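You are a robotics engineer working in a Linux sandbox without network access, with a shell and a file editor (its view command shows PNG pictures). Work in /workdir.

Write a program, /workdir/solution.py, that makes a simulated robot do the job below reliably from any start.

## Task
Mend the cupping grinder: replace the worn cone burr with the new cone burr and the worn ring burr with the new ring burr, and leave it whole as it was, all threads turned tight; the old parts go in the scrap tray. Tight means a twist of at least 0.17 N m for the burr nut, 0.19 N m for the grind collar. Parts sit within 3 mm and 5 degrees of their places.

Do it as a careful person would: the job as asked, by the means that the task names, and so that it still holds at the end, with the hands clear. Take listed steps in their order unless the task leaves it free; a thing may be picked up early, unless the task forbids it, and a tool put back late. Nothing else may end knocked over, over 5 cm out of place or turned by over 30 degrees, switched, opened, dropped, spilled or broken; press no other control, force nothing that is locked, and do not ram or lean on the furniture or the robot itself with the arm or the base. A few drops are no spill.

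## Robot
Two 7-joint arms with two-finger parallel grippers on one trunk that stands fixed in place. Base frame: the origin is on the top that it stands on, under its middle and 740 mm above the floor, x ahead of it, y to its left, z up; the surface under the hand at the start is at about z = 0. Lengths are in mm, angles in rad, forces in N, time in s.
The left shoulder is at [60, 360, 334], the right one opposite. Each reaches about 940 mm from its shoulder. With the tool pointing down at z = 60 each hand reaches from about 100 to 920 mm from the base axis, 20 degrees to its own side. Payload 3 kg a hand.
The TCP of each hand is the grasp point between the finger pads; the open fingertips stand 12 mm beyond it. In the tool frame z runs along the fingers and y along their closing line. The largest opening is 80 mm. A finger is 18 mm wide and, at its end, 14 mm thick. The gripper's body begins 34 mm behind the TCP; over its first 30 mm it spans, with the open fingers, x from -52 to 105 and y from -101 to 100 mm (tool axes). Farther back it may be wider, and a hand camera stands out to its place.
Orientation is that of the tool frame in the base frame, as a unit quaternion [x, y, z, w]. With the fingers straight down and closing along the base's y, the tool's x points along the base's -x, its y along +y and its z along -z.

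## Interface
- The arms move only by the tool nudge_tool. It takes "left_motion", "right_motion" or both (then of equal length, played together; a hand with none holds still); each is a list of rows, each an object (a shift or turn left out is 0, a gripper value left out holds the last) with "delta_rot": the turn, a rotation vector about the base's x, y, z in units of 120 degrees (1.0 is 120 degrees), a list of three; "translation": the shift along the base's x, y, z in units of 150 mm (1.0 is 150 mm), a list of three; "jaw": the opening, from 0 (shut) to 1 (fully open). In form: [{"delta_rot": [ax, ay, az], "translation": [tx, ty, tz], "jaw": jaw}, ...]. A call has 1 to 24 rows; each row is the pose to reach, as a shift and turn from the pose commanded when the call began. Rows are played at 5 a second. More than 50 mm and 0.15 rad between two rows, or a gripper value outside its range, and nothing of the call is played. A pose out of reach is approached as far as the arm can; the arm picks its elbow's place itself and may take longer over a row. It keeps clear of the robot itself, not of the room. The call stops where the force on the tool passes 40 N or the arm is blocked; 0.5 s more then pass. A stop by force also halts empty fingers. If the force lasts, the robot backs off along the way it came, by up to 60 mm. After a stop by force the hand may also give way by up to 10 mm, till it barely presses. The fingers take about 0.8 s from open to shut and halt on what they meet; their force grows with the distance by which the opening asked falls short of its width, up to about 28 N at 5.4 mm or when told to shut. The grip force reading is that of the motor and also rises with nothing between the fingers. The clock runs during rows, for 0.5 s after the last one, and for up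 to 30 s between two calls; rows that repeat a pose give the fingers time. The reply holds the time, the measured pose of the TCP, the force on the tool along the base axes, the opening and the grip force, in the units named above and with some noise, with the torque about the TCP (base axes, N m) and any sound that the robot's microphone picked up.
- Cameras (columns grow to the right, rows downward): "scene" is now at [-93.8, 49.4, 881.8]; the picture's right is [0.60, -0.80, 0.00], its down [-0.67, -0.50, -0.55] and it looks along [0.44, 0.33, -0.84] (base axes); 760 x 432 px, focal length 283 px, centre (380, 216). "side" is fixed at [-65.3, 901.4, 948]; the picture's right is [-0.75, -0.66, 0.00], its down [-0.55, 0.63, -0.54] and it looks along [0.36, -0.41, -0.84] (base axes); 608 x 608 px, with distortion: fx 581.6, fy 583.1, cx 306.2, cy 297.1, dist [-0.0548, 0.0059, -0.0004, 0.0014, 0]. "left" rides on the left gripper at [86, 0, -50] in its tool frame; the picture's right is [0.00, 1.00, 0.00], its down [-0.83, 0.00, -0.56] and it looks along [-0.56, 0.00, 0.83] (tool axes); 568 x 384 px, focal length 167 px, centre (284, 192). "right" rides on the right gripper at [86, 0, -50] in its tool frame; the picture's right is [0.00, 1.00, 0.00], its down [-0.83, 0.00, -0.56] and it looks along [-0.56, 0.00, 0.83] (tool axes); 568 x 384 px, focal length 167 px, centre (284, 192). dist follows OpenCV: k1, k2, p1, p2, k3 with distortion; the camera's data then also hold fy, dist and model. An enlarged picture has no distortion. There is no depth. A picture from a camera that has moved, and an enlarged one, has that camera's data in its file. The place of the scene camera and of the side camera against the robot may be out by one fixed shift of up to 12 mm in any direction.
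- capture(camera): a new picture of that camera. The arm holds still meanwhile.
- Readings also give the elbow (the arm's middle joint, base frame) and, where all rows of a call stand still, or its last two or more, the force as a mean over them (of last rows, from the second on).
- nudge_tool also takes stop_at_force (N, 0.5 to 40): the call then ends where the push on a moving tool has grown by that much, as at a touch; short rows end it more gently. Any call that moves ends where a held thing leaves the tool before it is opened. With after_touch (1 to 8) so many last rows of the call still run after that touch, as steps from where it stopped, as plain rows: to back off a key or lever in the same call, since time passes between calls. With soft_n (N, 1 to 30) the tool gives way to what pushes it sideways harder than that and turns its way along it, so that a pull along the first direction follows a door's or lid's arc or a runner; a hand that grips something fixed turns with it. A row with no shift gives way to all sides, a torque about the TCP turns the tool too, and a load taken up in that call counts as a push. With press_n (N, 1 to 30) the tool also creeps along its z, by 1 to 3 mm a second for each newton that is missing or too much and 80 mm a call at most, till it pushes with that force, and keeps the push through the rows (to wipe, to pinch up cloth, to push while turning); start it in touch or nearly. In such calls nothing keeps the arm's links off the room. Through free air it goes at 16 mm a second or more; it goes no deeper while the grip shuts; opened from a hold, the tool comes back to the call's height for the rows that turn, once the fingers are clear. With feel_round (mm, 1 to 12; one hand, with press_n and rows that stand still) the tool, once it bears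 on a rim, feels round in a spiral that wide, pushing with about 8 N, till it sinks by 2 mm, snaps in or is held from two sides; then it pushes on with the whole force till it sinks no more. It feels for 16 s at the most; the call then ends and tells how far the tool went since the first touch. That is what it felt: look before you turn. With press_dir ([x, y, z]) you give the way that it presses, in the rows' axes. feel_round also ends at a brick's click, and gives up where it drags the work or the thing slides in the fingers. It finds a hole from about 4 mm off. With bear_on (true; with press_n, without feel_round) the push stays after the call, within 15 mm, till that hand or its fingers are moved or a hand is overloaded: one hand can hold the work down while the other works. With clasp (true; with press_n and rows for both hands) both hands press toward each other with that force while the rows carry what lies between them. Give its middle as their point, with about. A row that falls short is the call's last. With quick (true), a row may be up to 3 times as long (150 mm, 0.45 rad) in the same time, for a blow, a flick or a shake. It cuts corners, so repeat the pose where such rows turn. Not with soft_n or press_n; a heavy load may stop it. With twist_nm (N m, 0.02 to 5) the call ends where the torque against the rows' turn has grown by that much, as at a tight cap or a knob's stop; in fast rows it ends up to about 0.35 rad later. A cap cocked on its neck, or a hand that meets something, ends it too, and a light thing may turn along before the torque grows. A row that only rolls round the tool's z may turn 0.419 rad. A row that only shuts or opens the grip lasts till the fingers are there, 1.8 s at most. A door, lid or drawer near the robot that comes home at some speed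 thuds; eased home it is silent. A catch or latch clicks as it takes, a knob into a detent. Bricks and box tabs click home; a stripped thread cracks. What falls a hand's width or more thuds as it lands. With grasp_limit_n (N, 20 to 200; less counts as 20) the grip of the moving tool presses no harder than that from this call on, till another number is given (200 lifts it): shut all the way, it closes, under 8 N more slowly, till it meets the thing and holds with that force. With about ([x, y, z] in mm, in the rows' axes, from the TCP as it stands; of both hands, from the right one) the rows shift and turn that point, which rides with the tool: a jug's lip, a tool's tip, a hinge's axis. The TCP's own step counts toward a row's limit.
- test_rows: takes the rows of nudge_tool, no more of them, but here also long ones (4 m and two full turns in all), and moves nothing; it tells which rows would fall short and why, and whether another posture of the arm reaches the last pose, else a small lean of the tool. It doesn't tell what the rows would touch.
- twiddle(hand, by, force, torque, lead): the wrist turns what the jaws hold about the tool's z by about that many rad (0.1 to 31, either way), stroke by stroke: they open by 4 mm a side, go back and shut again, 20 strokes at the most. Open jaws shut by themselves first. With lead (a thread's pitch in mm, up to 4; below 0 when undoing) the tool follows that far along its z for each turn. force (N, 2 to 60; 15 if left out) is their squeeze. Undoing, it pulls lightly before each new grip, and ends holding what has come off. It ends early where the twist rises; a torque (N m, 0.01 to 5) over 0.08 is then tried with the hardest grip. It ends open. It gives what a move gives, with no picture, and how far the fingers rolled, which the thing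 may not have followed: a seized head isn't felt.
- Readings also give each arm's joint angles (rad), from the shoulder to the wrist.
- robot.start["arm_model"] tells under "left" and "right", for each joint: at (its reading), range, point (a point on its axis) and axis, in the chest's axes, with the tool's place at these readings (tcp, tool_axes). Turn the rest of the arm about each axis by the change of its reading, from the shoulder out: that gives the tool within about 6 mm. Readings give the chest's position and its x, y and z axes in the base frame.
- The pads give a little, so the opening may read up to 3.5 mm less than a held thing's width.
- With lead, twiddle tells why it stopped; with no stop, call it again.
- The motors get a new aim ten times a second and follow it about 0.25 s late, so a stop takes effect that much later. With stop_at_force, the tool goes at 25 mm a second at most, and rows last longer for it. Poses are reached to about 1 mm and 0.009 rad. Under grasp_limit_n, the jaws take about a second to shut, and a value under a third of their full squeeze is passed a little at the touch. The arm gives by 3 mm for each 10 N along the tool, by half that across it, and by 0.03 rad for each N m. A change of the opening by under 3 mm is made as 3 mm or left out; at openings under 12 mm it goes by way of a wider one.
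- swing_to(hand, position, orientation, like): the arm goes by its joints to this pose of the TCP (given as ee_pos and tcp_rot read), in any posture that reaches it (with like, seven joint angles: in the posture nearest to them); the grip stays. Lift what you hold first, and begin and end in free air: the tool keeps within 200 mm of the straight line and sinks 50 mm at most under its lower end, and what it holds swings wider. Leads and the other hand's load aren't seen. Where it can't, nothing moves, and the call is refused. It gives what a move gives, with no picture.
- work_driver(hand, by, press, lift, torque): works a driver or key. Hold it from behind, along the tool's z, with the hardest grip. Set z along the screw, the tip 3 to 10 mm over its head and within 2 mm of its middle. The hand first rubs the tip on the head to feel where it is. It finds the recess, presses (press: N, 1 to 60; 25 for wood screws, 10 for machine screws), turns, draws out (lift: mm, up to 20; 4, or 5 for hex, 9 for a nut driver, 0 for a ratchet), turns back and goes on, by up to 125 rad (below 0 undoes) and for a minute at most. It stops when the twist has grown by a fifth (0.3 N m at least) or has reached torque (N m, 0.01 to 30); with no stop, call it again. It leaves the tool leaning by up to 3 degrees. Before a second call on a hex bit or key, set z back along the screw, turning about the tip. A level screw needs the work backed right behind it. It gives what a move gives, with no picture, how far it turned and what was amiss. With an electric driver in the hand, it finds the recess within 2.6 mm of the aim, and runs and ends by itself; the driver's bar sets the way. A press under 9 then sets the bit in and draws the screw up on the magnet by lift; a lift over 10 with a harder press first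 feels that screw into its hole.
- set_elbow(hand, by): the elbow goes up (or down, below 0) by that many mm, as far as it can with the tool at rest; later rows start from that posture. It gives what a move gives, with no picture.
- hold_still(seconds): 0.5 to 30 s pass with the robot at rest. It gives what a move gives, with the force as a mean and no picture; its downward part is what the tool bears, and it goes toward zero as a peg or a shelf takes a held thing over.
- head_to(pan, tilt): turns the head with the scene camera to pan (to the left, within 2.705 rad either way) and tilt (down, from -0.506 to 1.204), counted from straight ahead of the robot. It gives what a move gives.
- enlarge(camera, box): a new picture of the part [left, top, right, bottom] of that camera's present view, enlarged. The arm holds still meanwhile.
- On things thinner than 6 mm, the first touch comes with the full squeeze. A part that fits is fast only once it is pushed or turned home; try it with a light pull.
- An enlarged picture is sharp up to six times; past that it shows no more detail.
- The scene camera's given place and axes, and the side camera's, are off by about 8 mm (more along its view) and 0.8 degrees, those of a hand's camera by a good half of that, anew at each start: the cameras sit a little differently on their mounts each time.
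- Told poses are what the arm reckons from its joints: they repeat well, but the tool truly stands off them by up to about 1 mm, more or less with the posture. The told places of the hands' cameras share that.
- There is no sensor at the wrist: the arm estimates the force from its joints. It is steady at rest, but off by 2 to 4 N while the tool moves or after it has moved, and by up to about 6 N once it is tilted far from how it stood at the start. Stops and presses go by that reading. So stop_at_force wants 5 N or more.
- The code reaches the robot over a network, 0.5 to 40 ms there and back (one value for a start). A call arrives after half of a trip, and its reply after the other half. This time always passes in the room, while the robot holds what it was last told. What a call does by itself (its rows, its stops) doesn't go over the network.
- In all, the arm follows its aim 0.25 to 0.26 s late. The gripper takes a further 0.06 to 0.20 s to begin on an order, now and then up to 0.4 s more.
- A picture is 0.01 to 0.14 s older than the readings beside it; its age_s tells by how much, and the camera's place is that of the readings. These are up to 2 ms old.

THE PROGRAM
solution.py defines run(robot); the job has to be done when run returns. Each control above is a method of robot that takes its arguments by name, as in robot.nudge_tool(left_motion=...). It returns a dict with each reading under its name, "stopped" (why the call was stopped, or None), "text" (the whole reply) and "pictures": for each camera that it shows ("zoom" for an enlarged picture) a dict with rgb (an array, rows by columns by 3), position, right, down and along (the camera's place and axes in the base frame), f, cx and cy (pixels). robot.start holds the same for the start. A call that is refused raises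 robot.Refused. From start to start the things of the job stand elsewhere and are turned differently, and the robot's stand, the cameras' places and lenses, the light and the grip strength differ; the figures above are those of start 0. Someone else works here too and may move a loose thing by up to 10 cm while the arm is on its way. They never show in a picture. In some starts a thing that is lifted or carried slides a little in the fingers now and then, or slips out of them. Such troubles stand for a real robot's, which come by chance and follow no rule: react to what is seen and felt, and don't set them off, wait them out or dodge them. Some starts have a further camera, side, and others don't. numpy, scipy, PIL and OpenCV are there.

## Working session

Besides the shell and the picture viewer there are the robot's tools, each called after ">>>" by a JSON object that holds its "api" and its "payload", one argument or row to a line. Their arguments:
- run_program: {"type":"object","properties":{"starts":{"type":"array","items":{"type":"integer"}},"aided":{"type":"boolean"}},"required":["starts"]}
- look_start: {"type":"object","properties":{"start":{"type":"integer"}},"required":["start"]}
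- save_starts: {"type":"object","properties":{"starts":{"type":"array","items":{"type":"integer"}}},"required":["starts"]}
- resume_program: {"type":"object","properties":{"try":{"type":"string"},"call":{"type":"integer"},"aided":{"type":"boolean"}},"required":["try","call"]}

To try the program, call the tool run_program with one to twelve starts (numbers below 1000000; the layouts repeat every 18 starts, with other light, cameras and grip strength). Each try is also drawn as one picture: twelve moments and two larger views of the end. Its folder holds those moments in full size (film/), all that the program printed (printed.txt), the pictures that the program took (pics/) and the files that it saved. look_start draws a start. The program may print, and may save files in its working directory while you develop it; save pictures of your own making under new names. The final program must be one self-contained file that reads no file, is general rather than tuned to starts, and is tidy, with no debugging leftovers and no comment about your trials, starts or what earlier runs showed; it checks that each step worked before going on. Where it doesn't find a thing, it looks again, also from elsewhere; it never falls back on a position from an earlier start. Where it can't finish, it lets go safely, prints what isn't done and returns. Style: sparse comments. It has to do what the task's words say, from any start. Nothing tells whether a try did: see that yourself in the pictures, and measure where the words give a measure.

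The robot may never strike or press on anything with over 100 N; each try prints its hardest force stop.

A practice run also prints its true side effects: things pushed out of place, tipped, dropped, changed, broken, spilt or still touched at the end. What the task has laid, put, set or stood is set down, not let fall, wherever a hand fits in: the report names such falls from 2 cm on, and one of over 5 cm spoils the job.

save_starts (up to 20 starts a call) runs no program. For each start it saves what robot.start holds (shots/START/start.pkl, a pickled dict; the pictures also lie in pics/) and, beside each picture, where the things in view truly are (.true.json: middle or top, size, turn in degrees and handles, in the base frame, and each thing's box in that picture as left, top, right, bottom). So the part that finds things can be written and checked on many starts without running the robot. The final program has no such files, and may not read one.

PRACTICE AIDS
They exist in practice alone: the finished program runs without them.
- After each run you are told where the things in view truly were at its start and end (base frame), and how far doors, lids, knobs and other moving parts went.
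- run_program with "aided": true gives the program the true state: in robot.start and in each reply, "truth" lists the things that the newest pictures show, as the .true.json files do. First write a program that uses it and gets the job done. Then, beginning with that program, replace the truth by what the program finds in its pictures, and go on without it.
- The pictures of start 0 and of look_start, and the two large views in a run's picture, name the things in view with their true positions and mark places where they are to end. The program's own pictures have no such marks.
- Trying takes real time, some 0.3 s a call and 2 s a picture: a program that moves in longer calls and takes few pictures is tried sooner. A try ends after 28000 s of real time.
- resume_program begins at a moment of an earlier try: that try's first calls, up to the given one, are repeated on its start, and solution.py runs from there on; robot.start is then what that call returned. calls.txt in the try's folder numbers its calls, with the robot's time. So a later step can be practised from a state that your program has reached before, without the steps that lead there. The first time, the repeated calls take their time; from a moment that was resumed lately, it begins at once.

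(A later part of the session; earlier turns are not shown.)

```bash
cd /workdir; sed -n 279,345p runs/020_start36/log.txt | cut -c1-200; echo ...; sed -n 432,500p runs/020_start36/log.txt | cut -c1-200
```

```text
install ['new cone burr'] #250 real=465 cpu=17
take ['new cone burr', ''] #250 real=465 cpu=17
  #251 t=364 l swing e=[-0.2 0.0 -0.6] dq=0.01 p=[452.2 391.7 169.6] yaw=2.68 tilt=0.421 F=[0.1 -0.7 2.3] Tz=0.15 o=26.0 m=0.23  
  #252 t=367 l swing e=[-0.2 0.2 0.6] dq=0.08 p=[242.0 690.5 104.0] yaw=-2.64 tilt=0.251 F=[1.0 0.5 -0.1] Tz=-0.01 o=26.0 m=0.26  
  #253 t=368 l swing e=[-0.6 0.3 -0.1] dq=0.01 p=[180.4 697.2 74.4] yaw=-2.62 tilt=0.006 F=[1.6 2.6 0.4] Tz=-0.05 o=26.0 m=0.26  
  V254 new cone burr half=20 got=[182.3 697.8 0.0] truth=[181.0, 697.0, 11.0] yaw=-49.0 tilt=0 err=[1.3 0.8 0.0]
  #255 t=370 l n2 d=[0.0 0.0 0.0] rz=0.00 jaw=32 p=[180.4 697.2 74.3] yaw=-2.62 tilt=0.003 F=[1.8 2.7 0.4] Tz=-0.04 o=32.1 m=0.26  
  #256 t=370 l n1 d=[0.6 -0.2 -27.8] rz=-0.00 p=[181.1 696.5 46.5] yaw=-2.62 tilt=0.004 F=[2.0 0.4 -0.3] Tz=0.14 o=32.1 m=0.31  
  #257 t=372 l n6 d=[-0.0 -0.0 -22.0] rz=0.00 stop_at_force=6 p=[181.7 696.9 25.0] yaw=-2.62 tilt=0.004 F=[1.9 -0.6 1.4] Tz=0.10 o=32.1 m=0.36  
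  #258 t=373 l n1 d=[-0.7 0.1 -0.5] rz=-0.00 p=[180.8 697.0 23.7] yaw=-2.62 tilt=0.004 F=[2.5 -0.8 1.9] Tz=0.02 o=32.1 m=0.36  
  #259 t=374 l n1 d=[0.2 0.0 0.8] rz=-0.00 p=[181.7 696.8 25.0] yaw=-2.63 tilt=0.003 F=[1.5 -0.6 1.6] Tz=0.02 o=32.1 m=0.36  
  #260 t=374 l n1 d=[-0.7 0.2 -0.5] rz=0.01 p=[180.2 697.7 24.7] yaw=-2.62 tilt=0.003 F=[1.3 -0.6 1.2] Tz=0.04 o=32.1 m=0.36  
  #261 t=375 l n1 d=[0.8 -0.7 -0.2] rz=-0.00 p=[181.0 697.0 24.6] yaw=-2.62 tilt=0.003 F=[1.1 -0.5 1.3] Tz=0.03 o=32.1 m=0.36  
  #262 t=377 l n2 d=[0.0 0.0 0.0] rz=0.00 jaw=0 p=[180.7 696.3 24.4] yaw=-2.62 tilt=0.003 F=[1.3 -0.5 1.0] Tz=0.02 o=17.4 m=0.36  
  #263 t=378 l n5 d=[0.0 0.0 50.0] rz=0.00 p=[181.0 696.1 74.4] yaw=-2.62 tilt=0.003 F=[-0.4 1.2 -1.1] Tz=0.05 o=17.4 m=0.26  
  V264 held new cone burr moved=[1.9 -0.5 0.1] tilt=0.4 (was 0.0) s=0.84 truth moved=[0.7 -0.3 0.0] [182.0, 697.0, 61.0] yaw=-49.0 tilt=0 lug=-0
insert ['left'] #264 real=482 cpu=19
  #264 REFUSED l [181.0 696.1 74.4]->[486.4 503.7 400.0] q=[0.09 0.30 -1.10 2.78 0.89 0.35 1.81]->[0.27 -0.40 -0.52 2.25 -0.20 1.25 1.69] gap=[43, 51, 68, 85, 105, 124, 126, 122, 126, 142, 141] ball=[
  #265 t=380 l swing e=[-0.3 -0.1 -0.1] dq=0.07 p=[430.7 590.0 186.9] yaw=2.61 tilt=0.300 F=[1.1 2.8 -1.6] Tz=-0.08 o=17.4 m=0.33  
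  #266 t=382 l swing e=[0.2 0.4 0.2] dq=0.03 p=[486.6 504.1 400.2] yaw=1.84 tilt=0.002 F=[0.6 1.0 0.0] Tz=-0.03 o=17.4 m=0.40  
  #267 t=384 l swing e=[0.1 -0.4 0.1] dq=0.01 p=[356.8 400.8 211.5] yaw=1.05 tilt=0.000 F=[-0.1 1.9 0.0] Tz=0.00 o=17.4 m=0.07  
  V268 held new cone burr moved=[0.9 -0.4 -0.1] tilt=0.2 (was 0.2) s=0.85 truth moved=[0.5 0.3 0.1] [356.0, 400.0, 198.0] yaw=161.0 tilt=0 lug=-150
  #269 t=385 l n1 d=[-0.0 0.4 -20.1] rz=-0.00 p=[356.8 402.1 191.6] yaw=1.05 tilt=0.000 F=[0.1 1.5 -0.1] Tz=0.02 o=17.4 m=0.05  
  #270 t=385 l n1 d=[-0.0 -0.9 -0.2] rz=-0.00 p=[357.1 400.2 190.9] yaw=1.05 tilt=0.009 F=[-0.4 1.3 0.1] Tz=0.10 o=17.4 m=0.05  
  #271 t=386 l n1 d=[-0.3 1.0 0.5] rz=0.00 p=[356.5 401.7 191.4] yaw=1.04 tilt=0.008 F=[-0.3 0.9 0.4] Tz=0.11 o=17.4 m=0.05  
  #272 t=387 l n1 d=[0.3 -0.5 -0.0] rz=0.00 p=[356.4 401.8 191.3] yaw=1.05 tilt=0.004 F=[-0.4 1.0 0.5] Tz=0.08 o=17.4 m=0.05  
  #273 t=392 l n21 d=[-0.0 -0.0 -40.9] rz=0.00 stop_at_force=6 p=[356.8 401.5 153.8] yaw=1.05 tilt=0.004 F=[1.4 -0.3 0.4] Tz=-0.07 o=17.4 m=0.02 STOP stopped in row 21 (left hand): the force on the to
  #274 t=393 l n2 d=[0.0 0.0 0.0] rz=0.00 jaw=26 p=[356.7 401.6 153.7] yaw=1.05 tilt=0.004 F=[1.1 0.0 -0.2] Tz=-0.07 o=26.3 m=0.02  
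  #275 t=394 l n4 d=[0.0 0.0 50.0] rz=0.00 p=[356.4 401.5 203.5] yaw=1.05 tilt=0.006 F=[-0.2 1.6 -0.6] Tz=-0.06 o=26.3 m=0.06  
  V276 new cone burr half=20 got=[356.6 400.9 129.0] truth=[356.0, 400.0, 140.0] yaw=162.0 tilt=0 err=[0.6 0.9 0.0]
install ['burr nut'] #276 real=503 cpu=19
take ['burr nut', ''] #276 real=503 cpu=19
  #277 t=396 l swing e=[0.0 0.2 0.0] dq=0.01 p=[356.8 401.7 324.1] yaw=1.05 tilt=0.006 F=[0.7 1.2 0.8] Tz=-0.05 o=26.3 m=0.25  
  #278 t=399 l swing e=[0.1 -0.5 -0.5] dq=0.04 p=[436.4 261.7 63.0] yaw=-0.00 tilt=0.003 F=[1.0 0.1 1.0] Tz=-0.12 o=26.3 m=0.32  
  V279 burr nut half=20 got=[436.1 262.4 0.0] truth=[436.0, 262.0, 7.0] yaw=78.0 tilt=0 err=[0.1 0.4 0.0]
  #280 t=400 l n2 d=[0.0 0.0 0.0] rz=0.00 jaw=36 p=[436.4 261.9 64.0] yaw=-0.00 tilt=0.003 F=[1.0 -0.1 1.8] Tz=-0.16 o=36.3 m=0.32  
  #281 t=401 l n1 d=[-0.3 0.5 -28.5] rz=0.00 p=[436.0 262.5 35.3] yaw=0.01 tilt=0.003 F=[1.2 1.9 0.5] Tz=-0.07 o=36.3 m=0.36  
  #282 t=403 l n6 d=[-0.0 -0.0 -21.8] rz=0.00 stop_at_force=6 p=[435.8 263.0 12.9] yaw=0.01 tilt=0.003 F=[0.5 0.3 -0.5] Tz=0.01 o=36.3 m=0.39  
  #283 t=404 l n1 d=[0.3 -0.6 0.6] rz=-0.01 p=[436.6 262.3 14.3] yaw=-0.00 tilt=0.007 F=[0.7 1.0 -0.2] Tz=0.07 o=36.3 m=0.39  
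  #284 t=404 l n1 d=[-0.5 0.1 -0.8] rz=0.00 p=[436.0 261.4 12.8] yaw=0.01 tilt=0.003 F=[1.4 1.3 0.4] Tz=0.03 o=36.3 m=0.39  
  #285 t=405 l n1 d=[0.1 1.0 0.7] rz=-0.01 p=[436.0 263.3 14.0] yaw=-0.00 tilt=0.003 F=[1.1 0.7 0.2] Tz=0.01 o=36.3 m=0.39  
  #286 t=406 l n1 d=[0.1 -0.9 -0.5] rz=0.00 p=[435.9 262.1 13.0] yaw=-0.00 tilt=0.003 F=[1.0 0.6 0.4] Tz=-0.03 o=36.3 m=0.39  
  #287 t=407 l n2 d=[0.0 0.0 0.0] rz=0.00 jaw=0 p=[436.0 262.4 13.3] yaw=-0.00 tilt=0.007 F=[1.4 0.6 0.7] Tz=0.02 o=22.4 m=0.39  
  #288 t=409 l n5 d=[0.0 0.0 50.0] rz=0.00 p=[435.7 262.2 63.4] yaw=-0.00 tilt=0.007 F=[1.0 0.7 -0.5] Tz=0.03 o=22.4 m=0.31  
  V289 held burr nut moved=[-0.1 0.3 0.0] tilt=0.6 (was 0.0) s=0.90 truth moved=[0.8 -0.3 0.1] [435.0, 262.0, 57.0] yaw=78.0 tilt=0 lug=0
insert ['left'] #289 real=519 cpu=20
  #290 t=411 l swing e=[-0.2 -0.1 0.2] dq=0.01 p=[435.9 261.8 183.6] yaw=-0.00 tilt=0.004 F=[1.0 0.6 0.1] Tz=-0.07 o=22.4 m=0.29  
  #291 t=413 l swing e=[-0.2 0.4 0.3] dq=0.02 p=[356.3 401.0 200.6] yaw=1.31 tilt=0.008 F=[0.7 1.8 -0.6] Tz=0.07 o=22.4 m=0.05  
  V292 held burr nut moved=[-0.3 -0.6 -0.1] tilt=0.6 (was 0.1) s=0.81 truth moved=[0.2 0.2 0.3] [356.0, 401.0, 194.0] yaw=153.0 tilt=0 lug=75
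  #293 t=414 l n3 d=[0.0 0.0 0.0] rz=0.91 p=[356.6 400.8 200.3] yaw=2.21 tilt=0.006 F=[-0.2 1.0 -0.2] Tz=-0.26 o=22.4 m=0.07  
  #294 t=415 l n1 d=[-0.1 -0.1 -20.0] rz=0.00 p=[356.1 400.2 180.4] yaw=2.22 tilt=0.006 F=[-0.1 2.8 1.1] Tz=-0.03 o=22.4 m=0.05  
  #295 t=416 l n1 d=[0.4 0.5 -0.1] rz=-0.01 p=[356.6 401.1 180.1] yaw=2.21 tilt=0.006 F=[-0.5 2.0 1.0] Tz=-0.04 o=22.4 m=0.05  
  #296 t=416 l n1 d=[-0.1 -0.4 0.2] rz=-0.00 p=[356.4 400.3 180.0] yaw=2.20 tilt=0.013 F=[-0.5 2.4 1.5] Tz=-0.01 o=22.4 m=0.05  
  #297 t=417 l n1 d=[0.1 0.4 0.3] rz=0.01 p=[356.4 400.4 180.8] yaw=2.22 tilt=0.006 F=[-0.6 2.6 0.6] Tz=-0.08 o=22.4 m=0.05  
  #298 t=419 l n10 d=[-0.0 -0.0 -19.5] rz=0.00 stop_at_force=6 p=[356.8 401.3 174.0] yaw=2.22 tilt=0.006 F=[1.3 2.8 0.2] Tz=0.10 o=22.5 m=0.05 STOP stopped in row 6 (left hand): the force on the tool 
screw_on ['left'] #298 real=534 cpu=20
  #299 t=422 l n13 d=[0.0 0.0 -1.0] rz=-5.00 p=[356.0 400.0 172.2] yaw=-2.78 tilt=0.003 F=[-0.1 -4.4 -2.0] Tz=-0.02 o=22.5 m=0.02  
  #300 t=423 l n2 d=[0.0 0.0 0.0] rz=0.00 jaw=36 p=[356.0 400.0 172.1] yaw=-2.78 tilt=0.004 F=[0.8 0.7 0.4] Tz=-0.07 o=36.5 m=0.02  
  #301 t=426 l n12 d=[0.0 0.0 0.0] rz=4.52 p=[356.7 401.5 173.1] yaw=1.74 tilt=0.010 F=[0.9 1.4 2.4] Tz=-0.06 o=36.5 m=0.04  
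  #302 t=427 l n1 d=[-0.3 -0.8 -0.1] rz=0.00 p=[356.7 400.2 172.9] yaw=1.74 tilt=0.008 F=[1.1 1.3 2.2] Tz=0.14 o=36.5 m=0.04  
  #303 t=428 l n2 d=[0.0 0.0 0.0] rz=0.00 jaw=0 p=[356.3 400.2 173.0] yaw=1.74 tilt=0.010 F=[-2.0 0.3 3.5] Tz=0.16 o=21.8 m=0.04  
  #304 t=431 l n12 d=[0.0 0.0 -0.9] rz=-4.57 p=[356.0 400.0 172.1] yaw=-2.84 tilt=0.006 F=[-1.9 -3.2 2.2] Tz=-0.05 o=21.8 m=0.01  
  #305 t=433 l n2 d=[0.0 0.0 0.0] rz=0.00 jaw=36 p=[356.0 400.0 172.0] yaw=-2.84 tilt=0.006 F=[0.5 1.5 1.3] Tz=-0.04 o=35.8 m=0.01  
  #306 t=436 l n12 d=[0.0 0.0 0.0] rz=4.57 p=[356.6 400.2 173.0] yaw=1.75 tilt=0.004 F=[1.4 1.9 0.6] Tz=0.01 o=35.8 m=0.03  
  #307 t=437 l n1 d=[-0.2 0.5 -0.9] rz=0.00 p=[356.4 400.5 171.4] yaw=1.74 tilt=0.006 F=[1.1 2.4 0.0] Tz=-0.02 o=35.8 m=0.03  
  #308 t=437 l n1 d=[0.0 0.2 0.7] rz=0.01 p=[355.9 400.7 171.9] yaw=1.75 tilt=0.006 F=[2.0 2.5 0.1] Tz=-0.03 o=35.8 m=0.03  
  #309 t=439 l n2 d=[0.0 0.0 0.0] rz=0.00 jaw=0 p=[355.9 400.7 171.9] yaw=1.75 tilt=0.006 F=[1.5 2.1 0.3] Tz=-0.03 o=22.1 m=0.04  
...
install ['new ring burr'] #395 real=726 cpu=21
take ['new ring burr', ''] #395 real=726 cpu=21
  #396 t=564 l swing e=[0.2 -0.4 -0.1] dq=0.03 p=[505.9 421.8 399.9] yaw=-2.97 tilt=0.004 F=[0.6 0.0 -0.3] Tz=0.21 o=30.0 m=0.66  
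  #397 t=567 l swing e=[-0.0 0.4 0.0] dq=0.06 p=[367.9 564.4 74.5] yaw=-0.52 tilt=0.004 F=[1.7 2.4 1.0] Tz=-0.06 o=30.0 m=0.28  
  V398 new ring burr half=20 got=None truth=[368.0, 564.0, 11.0] yaw=19.0 tilt=0 err=
  V398 lugs 68 k=1.1 truth=19.0
  #399 t=570 l swing e=[-0.0 -0.5 0.0] dq=0.01 p=[367.8 563.5 124.5] yaw=0.53 tilt=0.004 F=[0.7 2.2 0.2] Tz=-0.10 o=30.0 m=0.29  
  #400 t=571 l swing e=[-0.0 0.2 0.2] dq=0.02 p=[367.9 564.2 74.7] yaw=0.52 tilt=0.004 F=[1.7 0.1 -0.7] Tz=-0.09 o=30.0 m=0.31  
  V401 new ring burr half=20 got=[367.7 564.1 0.0] truth=[368.0, 564.0, 11.0] yaw=19.0 tilt=0 err=[-0.3 0.1 0.0]
  V401 lugs 21 k=0.9 truth=19.0
  #402 t=573 l n2 d=[0.0 0.0 0.0] rz=0.00 jaw=57 p=[367.9 564.1 74.7] yaw=0.52 tilt=0.004 F=[1.6 0.1 -0.6] Tz=-0.09 o=57.0 m=0.31  
  #403 t=574 l n1 d=[-0.2 0.0 -28.2] rz=-0.00 p=[367.3 564.2 46.3] yaw=0.52 tilt=0.006 F=[2.7 -1.0 0.4] Tz=0.03 o=57.0 m=0.35  
  #404 t=575 l n6 d=[-0.0 -0.0 -21.8] rz=0.00 stop_at_force=6 p=[367.4 563.7 24.9] yaw=0.52 tilt=0.006 F=[2.2 0.4 0.4] Tz=0.13 o=57.0 m=0.39  
  #405 t=576 l n1 d=[0.3 0.4 -0.4] rz=-0.00 p=[367.9 564.8 24.3] yaw=0.52 tilt=0.004 F=[2.0 0.1 0.1] Tz=0.15 o=57.0 m=0.40  
  #406 t=577 l n1 d=[-0.2 -0.7 0.2] rz=-0.00 p=[367.8 563.9 24.5] yaw=0.52 tilt=0.004 F=[1.5 0.6 0.2] Tz=0.15 o=57.0 m=0.40  
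  #407 t=578 l n2 d=[0.0 0.0 0.0] rz=0.00 jaw=0 p=[367.8 564.0 24.7] yaw=0.53 tilt=0.004 F=[0.7 -0.3 3.3] Tz=0.15 o=43.7 m=0.39  
  #408 t=580 l n5 d=[0.0 0.0 50.0] rz=0.00 p=[367.6 563.1 74.6] yaw=0.52 tilt=0.004 F=[1.0 0.4 -0.7] Tz=-0.03 o=43.7 m=0.30  
  V409 held new ring burr moved=[1.1 0.3 -1.2] tilt=0.2 (was 0.1) s=0.79 truth moved=[0.0 1.2 -0.1] [367.0, 564.0, 61.0] yaw=19.0 tilt=0 lug=19
insert ['left'] #409 real=747 cpu=23
  #410 t=583 l swing e=[-0.2 -0.0 -0.1] dq=0.02 p=[507.1 408.7 399.9] yaw=-0.81 tilt=0.002 F=[2.0 1.1 -0.1] Tz=-0.02 o=43.7 m=0.78  
  #411 t=585 l swing e=[-0.5 -0.0 0.2] dq=0.00 p=[356.0 400.7 214.9] yaw=-1.38 tilt=0.004 F=[-0.4 1.4 -0.7] Tz=0.09 o=43.7 m=0.07  
  V412 held new ring burr moved=[2.1 0.2 -0.9] tilt=0.4 (was 0.1) s=0.71 truth moved=[0.3 0.1 0.2] [356.0, 401.0, 201.0] yaw=-90.0 tilt=0 lug=-90
  #413 t=586 l n1 d=[0.5 0.0 -20.2] rz=-0.00 p=[356.8 400.5 193.7] yaw=-1.37 tilt=0.004 F=[1.0 1.7 0.1] Tz=0.05 o=43.7 m=0.06  
  #414 t=587 l n1 d=[-0.3 0.2 1.0] rz=-0.00 p=[356.3 400.9 195.5] yaw=-1.38 tilt=0.007 F=[1.9 1.4 0.1] Tz=0.13 o=43.7 m=0.06  
  #415 t=587 l n1 d=[0.2 -0.2 -0.8] rz=0.00 p=[356.8 400.3 194.8] yaw=-1.38 tilt=0.007 F=[1.8 1.2 0.0] Tz=0.16 o=43.7 m=0.06  
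  #416 t=588 l n1 d=[-0.3 0.4 -0.1] rz=0.00 p=[356.7 400.5 194.4] yaw=-1.37 tilt=0.006 F=[1.6 1.7 0.1] Tz=0.18 o=43.7 m=0.06  
  #417 t=593 l n22 d=[-0.0 -0.0 -43.7] rz=0.00 stop_at_force=6 p=[356.4 400.9 153.8] yaw=-1.37 tilt=0.006 F=[0.8 1.6 1.3] Tz=-0.05 o=43.7 m=0.03 STOP stopped in row 22 (left hand): the force on the to
  #418 t=594 l n2 d=[0.0 0.0 0.0] rz=0.00 jaw=51 p=[356.4 400.9 153.8] yaw=-1.37 tilt=0.006 F=[1.0 1.6 1.3] Tz=-0.05 o=50.7 m=0.03  
  #419 t=596 l n4 d=[0.0 0.0 50.0] rz=0.00 p=[355.9 401.0 203.5] yaw=-1.37 tilt=0.006 F=[0.5 0.1 -0.7] Tz=-0.16 o=50.7 m=0.06  
  V420 new ring burr half=20 got=None truth=[356.0, 401.0, 140.0] yaw=-89.0 tilt=0 err=
install ['grind collar'] #420 real=769 cpu=23
take ['grind collar', ''] #420 real=769 cpu=23
  #421 t=599 l swing e=[-0.5 -0.8 0.1] dq=0.01 p=[356.5 40.2 83.1] yaw=-2.36 tilt=0.003 F=[1.2 2.3 -0.1] Tz=-0.04 o=50.7 m=0.43  
  V422 grind collar half=20 got=[356.7 41.2 0.0] truth=[357.0, 41.0, 21.0] yaw=179.0 tilt=0 err=[-0.3 0.2 -0.5]
  #423 t=600 l n2 d=[0.0 0.0 0.0] rz=0.00 jaw=72 p=[357.0 41.1 82.9] yaw=-2.36 tilt=0.003 F=[1.3 1.6 0.1] Tz=-0.07 o=71.7 m=0.43  
  #424 t=601 l n1 d=[-0.3 0.1 -27.9] rz=-0.00 p=[356.6 40.5 55.6] yaw=-2.36 tilt=0.003 F=[1.3 1.4 0.8] Tz=-0.12 o=71.7 m=0.45  
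  #425 t=603 l n6 d=[-0.0 -0.0 -22.6] rz=0.00 stop_at_force=6 p=[356.8 41.2 32.7] yaw=-2.36 tilt=0.003 F=[1.8 -0.7 1.6] Tz=0.08 o=71.7 m=0.47  
  #426 t=604 l n2 d=[0.0 0.0 0.0] rz=0.00 jaw=0 p=[356.7 41.2 32.6] yaw=-2.36 tilt=0.004 F=[1.8 0.9 1.9] Tz=-0.10 o=58.0 m=0.46  
  #427 t=606 l n5 d=[0.0 0.0 50.0] rz=0.00 p=[356.9 41.2 83.0] yaw=-2.36 tilt=0.004 F=[0.2 1.4 0.4] Tz=-0.15 o=58.0 m=0.43  
  V428 held grind collar moved=[0.9 -0.4 -0.5] tilt=0.1 (was 0.0) s=0.69 truth moved=[-0.8 -0.5 -0.1] [356.0, 41.0, 71.0] yaw=179.0 tilt=0 lug=0
insert ['left'] #428 real=783 cpu=24
  #429 t=608 l swing e=[-0.6 0.6 -0.4] dq=0.01 p=[355.8 401.3 222.2] yaw=-2.09 tilt=0.010 F=[1.2 1.3 1.1] Tz=0.02 o=58.0 m=0.08  
  V430 held grind collar moved=[0.5 -0.3 -0.4] tilt=0.2 (was 0.3) s=0.72 truth moved=[-1.5 -0.1 0.1] [355.0, 400.0, 210.0] yaw=-166.0 tilt=0 lug=15
  #431 t=611 l n9 d=[0.0 0.0 0.0] rz=3.64 p=[356.4 400.1 222.4] yaw=1.54 tilt=0.007 F=[2.0 2.3 -1.4] Tz=0.10 o=58.0 m=0.06  
  #432 t=612 l n1 d=[0.0 0.6 -19.8] rz=-0.00 p=[356.1 401.3 202.7] yaw=1.55 tilt=0.008 F=[1.0 1.7 -1.0] Tz=0.02 o=58.0 m=0.04  
  #433 t=612 l n1 d=[0.3 -0.6 -0.1] rz=-0.01 p=[357.2 400.9 202.6] yaw=1.54 tilt=0.004 F=[0.6 1.9 -1.0] Tz=0.01 o=58.0 m=0.04  
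  #434 t=613 l n1 d=[-0.8 -0.2 0.0] rz=-0.00 p=[355.6 400.4 202.4] yaw=1.53 tilt=0.006 F=[1.5 2.3 -0.9] Tz=0.06 o=58.0 m=0.03  
  #435 t=614 l n1 d=[0.8 0.3 0.2] rz=0.01 p=[356.8 401.1 203.1] yaw=1.54 tilt=0.007 F=[1.8 1.9 -1.0] Tz=-0.01 o=58.0 m=0.04  
  #436 t=618 l n24 d=[-0.0 -0.0 -50.5] rz=0.00 stop_at_force=6 p=[356.8 400.4 168.7] yaw=1.54 tilt=0.004 F=[2.1 -0.3 -0.5] Tz=0.07 o=58.0 m=0.01 STOP stopped in row 18 (left hand): the force on the to
  #437 t=619 l n2 d=[0.0 0.0 43.9] rz=0.00 p=[356.7 401.1 213.0] yaw=1.54 tilt=0.004 F=[1.8 -1.1 -0.4] Tz=-0.14 o=58.0 m=0.05  
  V438 held grind collar moved=[0.1 -0.4 -0.7] tilt=1.0 (was 0.1) s=0.71 truth moved=[-0.9 0.7 -0.1] [356.0, 402.0, 201.0] yaw=42.0 tilt=1 lug=-137
  #439 t=620 l n1 d=[-0.3 -0.4 -10.4] rz=-0.00 p=[356.3 400.6 202.7] yaw=1.54 tilt=0.003 F=[1.4 0.3 0.5] Tz=0.06 o=58.0 m=0.04  
  #440 t=625 l n24 d=[-0.0 -0.0 -50.1] rz=0.00 stop_at_force=6 p=[356.1 399.8 162.0] yaw=1.54 tilt=0.004 F=[-3.4 0.6 4.9] Tz=-0.01 o=57.8 m=0.01 STOP stopped in row 21 (left hand): the force on the to
screw_on ['left'] #440 real=817 cpu=25
  #441 t=628 l n12 d=[0.0 0.0 -1.5] rz=-4.65 p=[356.6 400.1 160.4] yaw=-3.10 tilt=0.004 F=[0.0 1.5 0.6] Tz=0.00 o=57.8 m=0.02  
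  #442 t=629 l n2 d=[0.0 0.0 0.0] rz=0.00 jaw=72 p=[356.6 400.0 160.4] yaw=-3.11 tilt=0.004 F=[0.5 2.0 0.9] Tz=0.03 o=71.8 m=0.02  
  #443 t=632 l n12 d=[0.0 0.0 0.0] rz=4.79 p=[356.3 400.4 160.8] yaw=1.68 tilt=0.007 F=[1.2 -1.0 -0.3] Tz=0.03 o=71.8 m=0.02  
  #444 t=633 l n2 d=[0.0 0.0 0.0] rz=0.00 jaw=0 p=[356.2 400.5 160.6] yaw=1.68 tilt=0.007 F=[1.3 -0.6 -0.2] Tz=-0.01 o=58.4 m=0.02  
  #445 t=636 l n12 d=[0.0 0.0 -1.4] rz=-4.55 p=[355.5 399.7 159.3] yaw=-2.88 tilt=0.006 F=[-0.4 -1.9 1.5] Tz=-0.04 o=58.4 m=0.01  
  #446 t=638 l n2 d=[0.0 0.0 0.0] rz=0.00 jaw=72 p=[355.5 399.7 159.2] yaw=-2.89 tilt=0.004 F=[1.6 2.1 0.7] Tz=-0.01 o=72.4 m=0.01  
  #447 t=641 l n12 d=[0.0 0.0 0.0] rz=4.63 p=[356.1 400.8 158.5] yaw=1.76 tilt=0.006 F=[2.0 1.0 1.5] Tz=0.06 o=72.4 m=0.03  
  #448 t=641 l n1 d=[0.3 -0.1 0.6] rz=-0.00 p=[356.9 400.0 159.9] yaw=1.75 tilt=0.006 F=[1.4 0.4 1.1] Tz=0.09 o=72.4 m=0.03  
  #449 t=642 l n1 d=[-0.5 0.7 -0.8] rz=0.01 p=[356.2 401.4 158.9] yaw=1.76 tilt=0.004 F=[1.5 1.1 0.8] Tz=0.10 o=72.4 m=0.03  
  #450 t=643 l n1 d=[0.2 -0.7 0.2] rz=-0.00 p=[356.7 399.7 159.0] yaw=1.76 tilt=0.004 F=[0.8 0.4 0.4] Tz=0.09 o=72.4 m=0.03  
  #451 t=644 l n1 d=[-0.3 1.0 0.1] rz=-0.00 p=[356.1 401.4 158.7] yaw=1.75 tilt=0.006 F=[1.3 0.1 0.8] Tz=0.05 o=72.4 m=0.03  
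  #452 t=646 l n2 d=[0.0 0.0 0.0] rz=0.00 jaw=0 p=[355.8 401.3 158.6] yaw=1.75 tilt=0.006 F=[2.0 0.5 0.9] Tz=0.04 o=57.8 m=0.03  
  #453 t=649 l n12 d=[0.0 0.0 -1.5] rz=-4.58 p=[354.8 399.7 157.3] yaw=-2.84 tilt=0.004 F=[-0.3 -7.3 0.9] Tz=-0.09 o=57.8 m=-0.00  
  #454 t=651 l n2 d=[0.0 0.0 0.0] rz=0.00 jaw=72 p=[354.8 399.7 157.3] yaw=-2.84 tilt=0.004 F=[2.3 0.0 0.9] Tz=-0.13 o=71.8 m=-0.00  
  #455 t=654 l n12 d=[0.0 0.0 0.0] rz=4.88 p=[355.7 401.6 158.6] yaw=2.06 tilt=0.008 F=[1.7 0.9 1.0] Tz=0.01 o=71.8 m=0.09  
```

```bash
cd /workdir; grep -n -B7 -A4 "left the tool" runs/020_start*/log.txt | cut -c14-230 | head -70; cat runs/021_start36/printed.txt | head -50 | cut -c1-220
```

```text
t38/log.txt-1243-   resists False [306.0, 50.0, 144.0] yaw=68.0 tilt=0
t38/log.txt-1244-  #1175 t=1347 r n20 d=[0.0 0.0 -0.4] rz=-1.20 twist_nm=0.45 p=[323.1 51.2 154.6] yaw=-3.07 tilt=0.022 F=[4.3 1.2 -0.5] Tz=-0.19 o=55.1 m=0.59 STOP stopped in row 2 (right hand): the torque grew by th
t38/log.txt-1245-  #1176 t=1349 r n2 d=[0.0 0.0 0.0] rz=0.00 jaw=72 p=[323.5 51.4 154.6] yaw=-3.08 tilt=0.022 F=[-0.4 0.6 -0.8] Tz=0.01 o=72.2 m=0.59  
t38/log.txt-1246-  #1177 t=1351 r n2 d=[0.0 0.0 0.0] rz=0.00 jaw=0 p=[325.7 51.2 154.6] yaw=-3.08 tilt=0.026 F=[5.0 1.0 -0.6] Tz=-0.17 o=53.0 m=0.60  
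t38/log.txt-1247-   resists False [306.0, 50.0, 144.0] yaw=68.0 tilt=0
t38/log.txt-1248-  #1179 t=1352 r n20 d=[0.0 0.0 -0.4] rz=-1.20 twist_nm=0.45 p=[329.3 49.7 154.7] yaw=3.12 tilt=0.026 F=[3.4 0.4 -1.9] Tz=-0.11 o=50.1 m=0.60 STOP stopped in row 3 (right hand): the torque grew by the
t38/log.txt-1249-  #1180 t=1354 r n2 d=[0.0 0.0 0.0] rz=0.00 jaw=72 p=[330.1 49.8 154.7] yaw=3.12 tilt=0.024 F=[-0.4 -0.2 -1.5] Tz=-0.22 o=72.4 m=0.60  
t38/log.txt:1250:  #1181 t=1356 r n2 d=[0.0 0.0 0.0] rz=0.00 jaw=0 p=[344.2 46.8 157.5] yaw=3.11 tilt=0.028 F=[1.1 0.1 -1.0] Tz=-0.27 o=0.0 m=0.61 STOP stopped in row 2 (right hand): the held thing left the tool; the 
t38/log.txt-1251-recover ['grind collar'] #1181 real=1988 cpu=34
t38/log.txt-1252-  #1182 t=1357 r n2 d=[0.0 0.0 40.0] rz=0.00 jaw=80 p=[343.5 46.6 197.1] yaw=3.11 tilt=0.029 F=[-1.3 0.6 -0.6] Tz=-0.17 o=79.6 m=0.62  
t38/log.txt-1253-search ['', '[345.2 47.1 124.6]'] #1182 real=1989 cpu=34
t38/log.txt-1254-  #1183 t=1358 r swing e=[-0.1 -0.1 -0.2] dq=0.01 p=[282.3 18.1 359.8] yaw=2.69 tilt=0.002 F=[-0.7 0.0 -1.2] Tz=-0.18 o=79.6 m=0.67  

t41/log.txt-127-  #112 t=156 r n1 d=[-0.3 -0.9 -0.1] rz=-0.00 p=[355.9 100.4 161.2] yaw=-0.36 tilt=0.002 F=[1.1 -0.3 -0.8] Tz=-0.07 o=72.6 m=0.63  
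t41/log.txt-128-  #113 t=157 r n2 d=[0.0 0.0 0.0] rz=0.00 jaw=0 p=[355.1 100.2 161.2] yaw=-0.36 tilt=0.000 F=[1.4 2.6 -1.3] Tz=-0.08 o=58.7 m=0.63  
t41/log.txt-129-  #114 t=160 r n12 d=[0.0 0.0 1.5] rz=4.79 p=[355.7 100.2 162.6] yaw=-1.85 tilt=0.002 F=[1.6 -0.1 1.8] Tz=-0.02 o=58.7 m=0.61  
t41/log.txt-130-  #115 t=161 r n4 d=[0.0 0.0 4.0] rz=0.00 p=[355.8 100.2 165.9] yaw=-1.85 tilt=0.002 F=[1.2 -0.4 -1.1] Tz=-0.22 o=58.7 m=0.61  
t41/log.txt-131-  #116 t=163 r n5 d=[0.0 0.0 57.3] rz=0.00 p=[355.0 99.5 223.3] yaw=-1.85 tilt=0.002 F=[0.1 -0.2 -0.9] Tz=-0.20 o=58.7 m=0.51  
t41/log.txt-132-  V117 held grind collar moved=[0.2 -0.0 -0.6] tilt=0.0 (was 0.1) s=0.75 truth moved=[-0.1 0.2 0.6] [355.0, 99.0, 210.0] yaw=-52.0 tilt=0 lug=-65
t41/log.txt-133-set_down ['right', '[375.9 259.1 0.0]'] #117 real=206 cpu=9
t41/log.txt:134:  #118 t=165 r swing e=[0.2 -86.3 5.0] dq=0.60 p=[376.4 173.2 208.2] yaw=-2.00 tilt=0.010 F=[-0.8 -1.0 1.1] Tz=0.00 o=6.8 m=0.62 STOP stopped (right hand): the held thing left the tool; the commanded p
t41/log.txt-135-recover ['grind collar'] #118 real=209 cpu=9
t41/log.txt-136-  #119 t=166 r n2 d=[0.0 0.0 40.0] rz=0.00 jaw=80 p=[377.6 172.1 247.7] yaw=-2.00 tilt=0.007 F=[0.2 -1.4 0.6] Tz=-0.20 o=79.9 m=0.59  
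t41/log.txt-137-search ['', '[375.9 172.9 175.0]'] #119 real=210 cpu=9
t41/log.txt-138-  #120 t=169 r swing e=[-0.0 0.3 0.1] dq=0.02 p=[415.8 176.1 360.1] yaw=-3.07 tilt=0.000 F=[0.1 -0.9 -0.1] Tz=-0.38 o=79.9 m=1.41  

t42/log.txt-151-  V134 worn ring burr half=20 got=None truth=[356.0, 0.0, 140.0] yaw=-90.0 tilt=0 err=
t42/log.txt-152-  #135 t=198 l n2 d=[0.0 0.0 0.0] rz=0.00 jaw=57 p=[355.9 -0.4 203.9] yaw=-2.09 tilt=0.000 F=[-2.1 0.1 -0.3] Tz=0.06 o=57.0 m=0.55  
t42/log.txt-153-  #136 t=199 l n1 d=[0.1 0.4 -28.4] rz=-0.00 p=[355.2 0.1 174.8] yaw=-2.09 tilt=0.002 F=[0.6 0.9 1.5] Tz=0.06 o=57.0 m=0.53  
t42/log.txt-154-  #137 t=200 l n1 d=[0.8 -0.1 0.7] rz=-0.00 p=[356.4 0.1 175.9] yaw=-2.10 tilt=0.002 F=[-0.2 1.6 -0.3] Tz=0.02 o=57.0 m=0.53  
t42/log.txt-155-  #138 t=202 l n6 d=[-0.0 -0.0 -22.4] rz=0.00 stop_at_force=6 p=[357.0 0.3 153.1] yaw=-2.10 tilt=0.003 F=[0.3 0.4 1.8] Tz=0.05 o=57.0 m=0.53  
t42/log.txt-156-  #139 t=202 l n1 d=[-1.0 -0.3 0.4] rz=0.01 p=[356.1 0.4 153.3] yaw=-2.09 tilt=0.000 F=[0.6 0.2 1.5] Tz=0.06 o=57.0 m=0.53  
t42/log.txt-157-  #140 t=204 l n2 d=[0.0 0.0 0.0] rz=0.00 jaw=0 p=[356.0 0.4 153.4] yaw=-2.09 tilt=0.007 F=[0.5 -0.4 0.8] Tz=-0.04 o=43.5 m=0.52  
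t42/log.txt:158:  #141 t=205 l n6 d=[0.0 0.0 61.0] rz=0.00 p=[355.7 -0.1 191.1] yaw=-2.09 tilt=0.007 F=[-0.8 0.8 -0.8] Tz=0.02 o=30.0 m=0.53 STOP stopped in row 4 (left hand): the held thing left the tool; the command
t42/log.txt-159-recover ['worn ring burr'] #141 real=265 cpu=13
t42/log.txt-160-  #142 t=207 l n2 d=[0.0 0.0 40.0] rz=0.00 jaw=80 p=[355.1 -0.7 231.4] yaw=-2.09 tilt=0.009 F=[-0.1 -0.7 -1.1] Tz=0.01 o=79.7 m=0.57  
t42/log.txt-161-search ['', '[355.6 -0.5 166.7]'] #142 real=266 cpu=13
t42/log.txt-162-  #143 t=209 l swing e=[-0.0 0.1 0.0] dq=0.01 p=[395.5 62.6 360.0] yaw=-3.07 tilt=0.004 F=[-1.4 -0.5 0.0] Tz=-0.02 o=79.7 m=0.69  

t44/log.txt-150-  V133 worn ring burr half=20 got=None truth=[306.0, 50.0, 140.0] yaw=-90.0 tilt=0 err=
t44/log.txt-151-  #134 t=194 l swing e=[0.1 -0.1 -0.1] dq=0.04 p=[306.1 49.9 203.4] yaw=-1.05 tilt=0.002 F=[-1.9 -0.8 0.4] Tz=0.00 o=80.0 m=0.35  
t44/log.txt-152-  V135 worn ring burr half=20 got=None truth=[306.0, 50.0, 140.0] yaw=-90.0 tilt=0 err=
t44/log.txt-153-  #136 t=195 l n2 d=[0.0 0.0 0.0] rz=0.00 jaw=57 p=[306.2 49.9 203.4] yaw=-1.05 tilt=0.002 F=[-1.9 -0.7 0.6] Tz=-0.01 o=57.0 m=0.35  
t44/log.txt-154-  #137 t=196 l n1 d=[-0.2 0.1 -27.9] rz=0.00 p=[305.4 50.0 175.7] yaw=-1.05 tilt=0.002 F=[-1.7 -1.9 0.9] Tz=0.26 o=57.0 m=0.33  
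t44/log.txt-155-  #138 t=198 l n6 d=[-0.0 -0.0 -22.2] rz=0.00 stop_at_force=6 p=[305.7 50.1 153.7] yaw=-1.05 tilt=0.002 F=[-2.3 1.6 1.9] Tz=0.22 o=57.0 m=0.31  
t44/log.txt-156-  #139 t=199 l n2 d=[0.0 0.0 0.0] rz=0.00 jaw=0 p=[305.7 50.1 153.7] yaw=-1.05 tilt=0.000 F=[-2.3 2.0 1.6] Tz=0.25 o=43.4 m=0.31  
t44/log.txt:157:  #140 t=201 l n6 d=[0.0 0.0 61.0] rz=0.00 p=[305.6 50.2 214.5] yaw=-1.05 tilt=0.004 F=[-2.6 -0.7 -1.5] Tz=0.12 o=12.2 m=0.35 STOP stopped in row 6 (left hand): the held thing left the tool; the comman
t44/log.txt-158-recover ['worn ring burr'] #140 real=249 cpu=12
t44/log.txt-159-  #141 t=202 l n2 d=[0.0 0.0 40.0] rz=0.00 jaw=80 p=[305.0 50.4 255.2] yaw=-1.05 tilt=0.010 F=[-1.7 -1.1 -0.9] Tz=0.13 o=80.0 m=0.39  
t44/log.txt-160-search ['', '[305.8 49.9 189.8]'] #141 real=250 cpu=12
t44/log.txt-161-  #142 t=206 l swing e=[0.3 -0.4 0.1] dq=0.01 p=[346.0 112.5 360.1] yaw=-3.07 tilt=0.004 F=[-2.9 -1.4 0.2] Tz=0.07 o=80.0 m=0.50  

t49/log.txt-166-  V146 worn ring burr half=20 got=[256.7 50.4 129.0] truth=[256.0, 50.0, 140.0] yaw=-90.0 tilt=0 err=[0.7 0.4 0.0]
t49/log.txt-167-  #147 t=226 l swing e=[0.3 0.6 0.7] dq=0.05 p=[256.9 50.9 204.2] yaw=-2.09 tilt=0.002 F=[0.6 0.1 0.2] Tz=-0.02 o=79.9 m=0.27  
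t49/log.txt-168-  V148 worn ring burr half=20 got=None truth=[256.0, 50.0, 140.0] yaw=-90.0 tilt=0 err=
t49/log.txt-169-  #149 t=227 l n2 d=[0.0 0.0 0.0] rz=0.00 jaw=57 p=[256.7 50.8 203.8] yaw=-2.09 tilt=0.002 F=[0.8 -0.2 0.2] Tz=0.00 o=57.0 m=0.27  
t49/log.txt-170-  #150 t=228 l n1 d=[-0.7 -0.8 -28.3] rz=-0.00 p=[256.0 49.7 175.6] yaw=-2.09 tilt=0.002 F=[0.9 0.7 -0.6] Tz=0.00 o=57.0 m=0.25  
t49/log.txt-171-  #151 t=229 l n6 d=[-0.0 -0.0 -22.1] rz=0.00 stop_at_force=6 p=[256.0 49.6 153.6] yaw=-2.09 tilt=0.002 F=[-0.9 0.5 0.3] Tz=0.20 o=57.0 m=0.24  
t49/log.txt-172-  #152 t=231 l n2 d=[0.0 0.0 0.0] rz=0.00 jaw=0 p=[256.0 49.7 153.4] yaw=-2.09 tilt=0.002 F=[-1.0 0.3 0.2] Tz=0.20 o=43.7 m=0.24  
t49/log.txt:173:  #153 t=232 l n6 d=[0.0 0.0 61.0] rz=0.00 p=[255.8 50.2 200.4] yaw=-2.10 tilt=0.002 F=[0.6 -0.3 0.8] Tz=-0.32 o=6.8 m=0.26 STOP stopped in row 5 (left hand): the held thing left the tool; the commande
t49/log.txt-174-recover ['worn ring burr'] #153 real=306 cpu=18
t49/log.txt-175-  #154 t=233 l n2 d=[0.0 0.0 40.0] rz=0.00 jaw=80 p=[255.7 50.7 240.7] yaw=-2.10 tilt=0.009 F=[0.4 0.3 -0.7] Tz=-0.19 o=79.9 m=0.30  
t49/log.txt-176-search ['', '[255.9 50.4 176.0]'] #154 real=307 cpu=18
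t49/log.txt-177-  #155 t=235 l swing e=[-0.2 0.4 -0.1] dq=0.01 p=[341.5 9.5 399.9] yaw=-2.45 tilt=0.000 F=[0.5 -0.5 -0.6] Tz=-0.15 o=79.9 m=0.68  
start hand=120.1 part=58.0 Tz=0.06 o=58.7 g=22.0  []
near hand=112.2 part=50.0 Tz=0.34 o=58.7 g=21.8  []
in hand=109.8 part=48.0 Tz=0.32 o=58.7 g=22.1  []
in hand=107.7 part=46.0 Tz=0.32 o=58.7 g=21.6  []
in hand=105.3 part=44.0 Tz=0.25 o=58.7 g=21.8  []
in hand=103.0 part=41.0 Tz=0.29 o=58.7 g=22.0  []
in hand=101.4 part=41.0 Tz=0.65 o=58.7 g=22.2  []
in hand=99.1 part=41.0 Tz=0.44 o=58.8 g=21.6  []
in hand=96.5 part=41.0 Tz=0.46 o=58.8 g=22.2  []
in hand=94.3 part=41.0 Tz=0.47 o=58.8 g=21.4  []
in hand=91.9 part=41.0 Tz=0.43 o=58.7 g=22.4  []
  held twist in 0.42
more hand=88.8 part=41.0 Tz=0.33 o=58.2 g=21.1  []
more hand=86.3 part=41.0 Tz=0.64 o=57.8 g=21.2  []
more hand=83.5 part=41.0 Tz=0.81 o=58.2 g=21.6  []
more hand=80.8 part=41.0 Tz=0.72 o=58.7 g=22.0  []
more hand=77.9 part=41.0 Tz=0.51 o=58.8 g=21.6  []
  held twist more 0.46
out hand=77.8 part=42.0 Tz=-0.27 o=58.8 g=22.1  []
out hand=79.4 part=44.0 Tz=-0.29 o=58.8 g=22.3  []
out hand=81.2 part=46.0 Tz=-0.26 o=58.8 g=21.8  []
out hand=82.9 part=47.0 Tz=-0.21 o=58.8 g=22.3  []
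out hand=84.7 part=49.0 Tz=-0.16 o=58.8 g=21.9  []
out hand=86.5 part=51.0 Tz=-0.16 o=58.8 g=22.0  []
out hand=88.1 part=53.0 Tz=-0.12 o=58.8 g=22.0  []
out hand=90.1 part=55.0 Tz=-0.09 o=58.8 g=22.1  []
loose hand=113.6 part=78.0 Tz=0.01 o=58.8 g=22.1  []
fast hand=60.9 part=41.0 Tz=0.2 o=58.2 g=20.8 stopped in row 4 (left hand): the force on the tool passed its limit a []
  held twist fast 0.35
out hand=61.7 part=41.0 Tz=-0.39 o=58.1 g=21.6  []
out hand=63.5 part=42.0 Tz=-0.27 o=58.0 g=20.9  []
out hand=64.9 part=43.0 Tz=-0.36 o=57.8 g=20.5  []
out hand=66.6 part=44.0 Tz=-0.28 o=57.8 g=21.0  []
out hand=68.2 part=46.0 Tz=-0.31 o=57.8 g=20.3  []
out hand=70.0 part=48.0 Tz=-0.27 o=57.8 g=20.5  []
out hand=71.9 part=50.0 Tz=-0.21 o=57.8 g=20.6  []
out hand=73.7 part=51.0 Tz=-0.22 o=57.8 g=20.6  []
```

```bash
cd /workdir; cat runs/022_start47/printed.txt | head -90 | cut -c1-150; echo; cat runs/023_start36/printed.txt | head -60 | cut -c1-200; grep -h -o "|.*reach.*\|  [a-z ]*out of reach.*" runs/0*/log.txt | cut -c1-250 | sort | uniq -c | sort -rn | head -5
```

```text
start hand=58.2 part=24.0 Tz=-0.03 o=21.8 g=39.5  []
to go 234.0
near hand=-176.1 part=151.0 Tz=0.16 o=21.8 g=39.3  []
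  held twist in 0.01 part 146.0 o 21.8
  held twist in 0.06 part 142.0 o 21.8
  held twist in -0.01 part 138.0 o 21.8
  held twist in -0.1 part 133.0 o 21.8
  held twist in 0.01 part 129.0 o 21.8
  held twist in 0.1 part 124.0 o 21.8
  held twist in 0.17 part 120.0 o 21.8
  held twist in 0.14 part 117.0 o 21.8
  held twist in 0.23 part 113.0 o 21.8
  held twist in 0.34 part 110.0 o 21.8
  held twist in 0.4 part 108.0 o 21.8
  held twist in 0.37 part 106.0 o 21.8
  held twist in 0.35 part 106.0 o 22.1
  held twist in 0.25 part 105.0 o 22.1
  held twist more 0.25 part 105.0 o 22.1
  held twist more 0.29 part 105.0 o 21.8
  held twist more 0.2 part 105.0 o 22.1
  held twist more 0.27 part 105.0 o 22.1
  held twist more 0.14 part 105.0 o 21.8
  held twist out -0.37 part 105.0 o 21.8
  held twist out -0.34 part 110.0 o 21.8
  held twist out -0.03 part 115.0 o 21.8
  held twist out -0.06 part 120.0 o 21.8
  held twist out -0.09 part 125.0 o 21.8
  held twist out -0.06 part 130.0 o 21.8
  held twist out -0.01 part 136.0 o 21.8
  held twist out 0.03 part 141.0 o 21.8
  held twist out -0.01 part 146.0 o 21.8
  held twist out 0.0 part 152.0 o 21.8
  held twist out 0.05 part 158.0 o 21.8
  held twist out -0.02 part 163.0 o 21.8

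start -19.0 21.5 -3.644
Traceback (most recent call last):
  File "solution.py", line 110, in run
    print('start',y(),s.r['left_grip_force'],s.q7()); wind(); s.roll(0.8); print('loose',y())
                                                      ~~~~^^
  File "solution.py", line 109, in wind
    def wind(): s.jaw(w+14); s.roll(1.0-s.q7(),fix=G); s.go([G[0],G[1],164.3]); s.jaw(0)
                             ~~~~~~^^^^^^^^^^^^^^^^^^
  File "solution.py", line 52, in roll
    if fix is not None: e[:2]=(np.array(fix)-s.pos())[:2]
                               ~~~~~~~~~~~~~^~~~~~~~
ValueError: operands could not be broadcast together with shapes (2,) (3,) 
      2   right hand out of reach, approached as far as the arm can: row 1 (row 1: the arm would meet the robot's body; short by 3.0 mm and 0.052 rad)
      1   right hand out of reach, approached as far as the arm can: row 3 (row 3: the arm would meet the robot's body; short by 7.0 mm and 0.017 rad)
      1   right hand out of reach, approached as far as the arm can: row 3 (row 3: the arm would meet the robot's body; short by 7.0 mm and 0.0 rad)
      1   right hand out of reach, approached as far as the arm can: row 3 (row 3: the arm would meet the robot's body; short by 20.0 mm and 0.052 rad)
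      1   right hand out of reach, approached as far as the arm can: row 3 (row 3: the arm would meet the other arm; short by 7.0 mm and 0.0 rad)
```

```bash
cd /workdir; cat runs/024_start36/printed.txt | head -70 | cut -c1-220; sed -n 104,130p runs/024_start36/solution.py | cut -c1-250
```

```text
start -19.0 21.5 -3.644
loose -18.0
[(-19.0, 0.19), (-19.0, 0.16), (-19.0, 0.09), (-19.0, 0.1), (-19.0, 0.05), (-19.0, 0.01), (-19.0, 0.2), (-19.0, 0.25), (-19.0, 0.17), (-19.0, 0.2), (-19.0, 0.09), (-19.0, 0.14), (-19.0, -0.01), (-19.0, 0.07), (-19.0, 0.1
step 0.06 from -19.0 [(-19.0, 0.01, False), (-19.0, 0.17, False), (-19.0, -0.07, False)] 21.7
step 0.12 from -19.0 [(-19.0, 0.14, False), (-19.0, -0.1, False), (-19.0, 0.13, False)] 22.0
step 0.2 from -19.0 [(-19.0, 0.08, False), (-19.0, 0.09, False), (-19.0, 0.11, False)] 21.8
step 0.3 from -19.0 [(-19.0, 0.03, False), (-19.0, -0.05, False), (-19.0, 0.01, False)] 21.6
step 0.41 from -19.0 [(-19.0, 0.01, False), (-19.0, -0.11, False), (-19.0, 0.05, False)] 21.8
twiddle 0.25 -19.0 -19.0 stopped: the twist at the wrist rose to the torque asked for the twist at the wrist rose to the torque asked for
twiddle 0.5 -18.0 -18.0 strokes: 2 None
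def run(robot):
    s=X(robot,'left'); N='burr nut'; w=22; G=[356.4,400.6,0]
    def y(): return s.get(N)['yaw']
    def test():
        a=s.r['left_torque'][2]; s.jaw(w+14); b=a-s.r['left_torque'][2]; s.jaw(0); return round(b,2)
    def wind(): s.jaw(w+14); s.roll(1.0-s.q7(),fix=G); s.go([G[0],G[1],164.3]); s.jaw(0)
    print('start',y(),s.r['left_grip_force'],s.q7()); wind(); s.roll(0.8); print('loose',y())
    o=[]
    for i in range(16):
        s.roll(-0.07); o.append((y(),test()))
    print(o)
    for step in (0.06,0.12,0.2,0.3,0.41):
        wind(); s.roll(0.7); a=y(); o=[]
        for k in range(3):
            s.roll(-1.3,step=step); st=bool(s.r['stopped']); o.append((y(),test(),st))
        print('step',step,'from',a,o,s.r['left_grip_force'])
    for tq in (0.25,0.5):
        wind(); s.roll(0.9); a=y(); s.jaw(w+10); s.roll(-1.0)
        s.r=robot.twiddle(hand='left',by=4,force=40,torque=tq,lead=1.25); print('twiddle',tq,a,y(),s.r['text'].split('\n')[-1][:200],s.r['stopped'])
```

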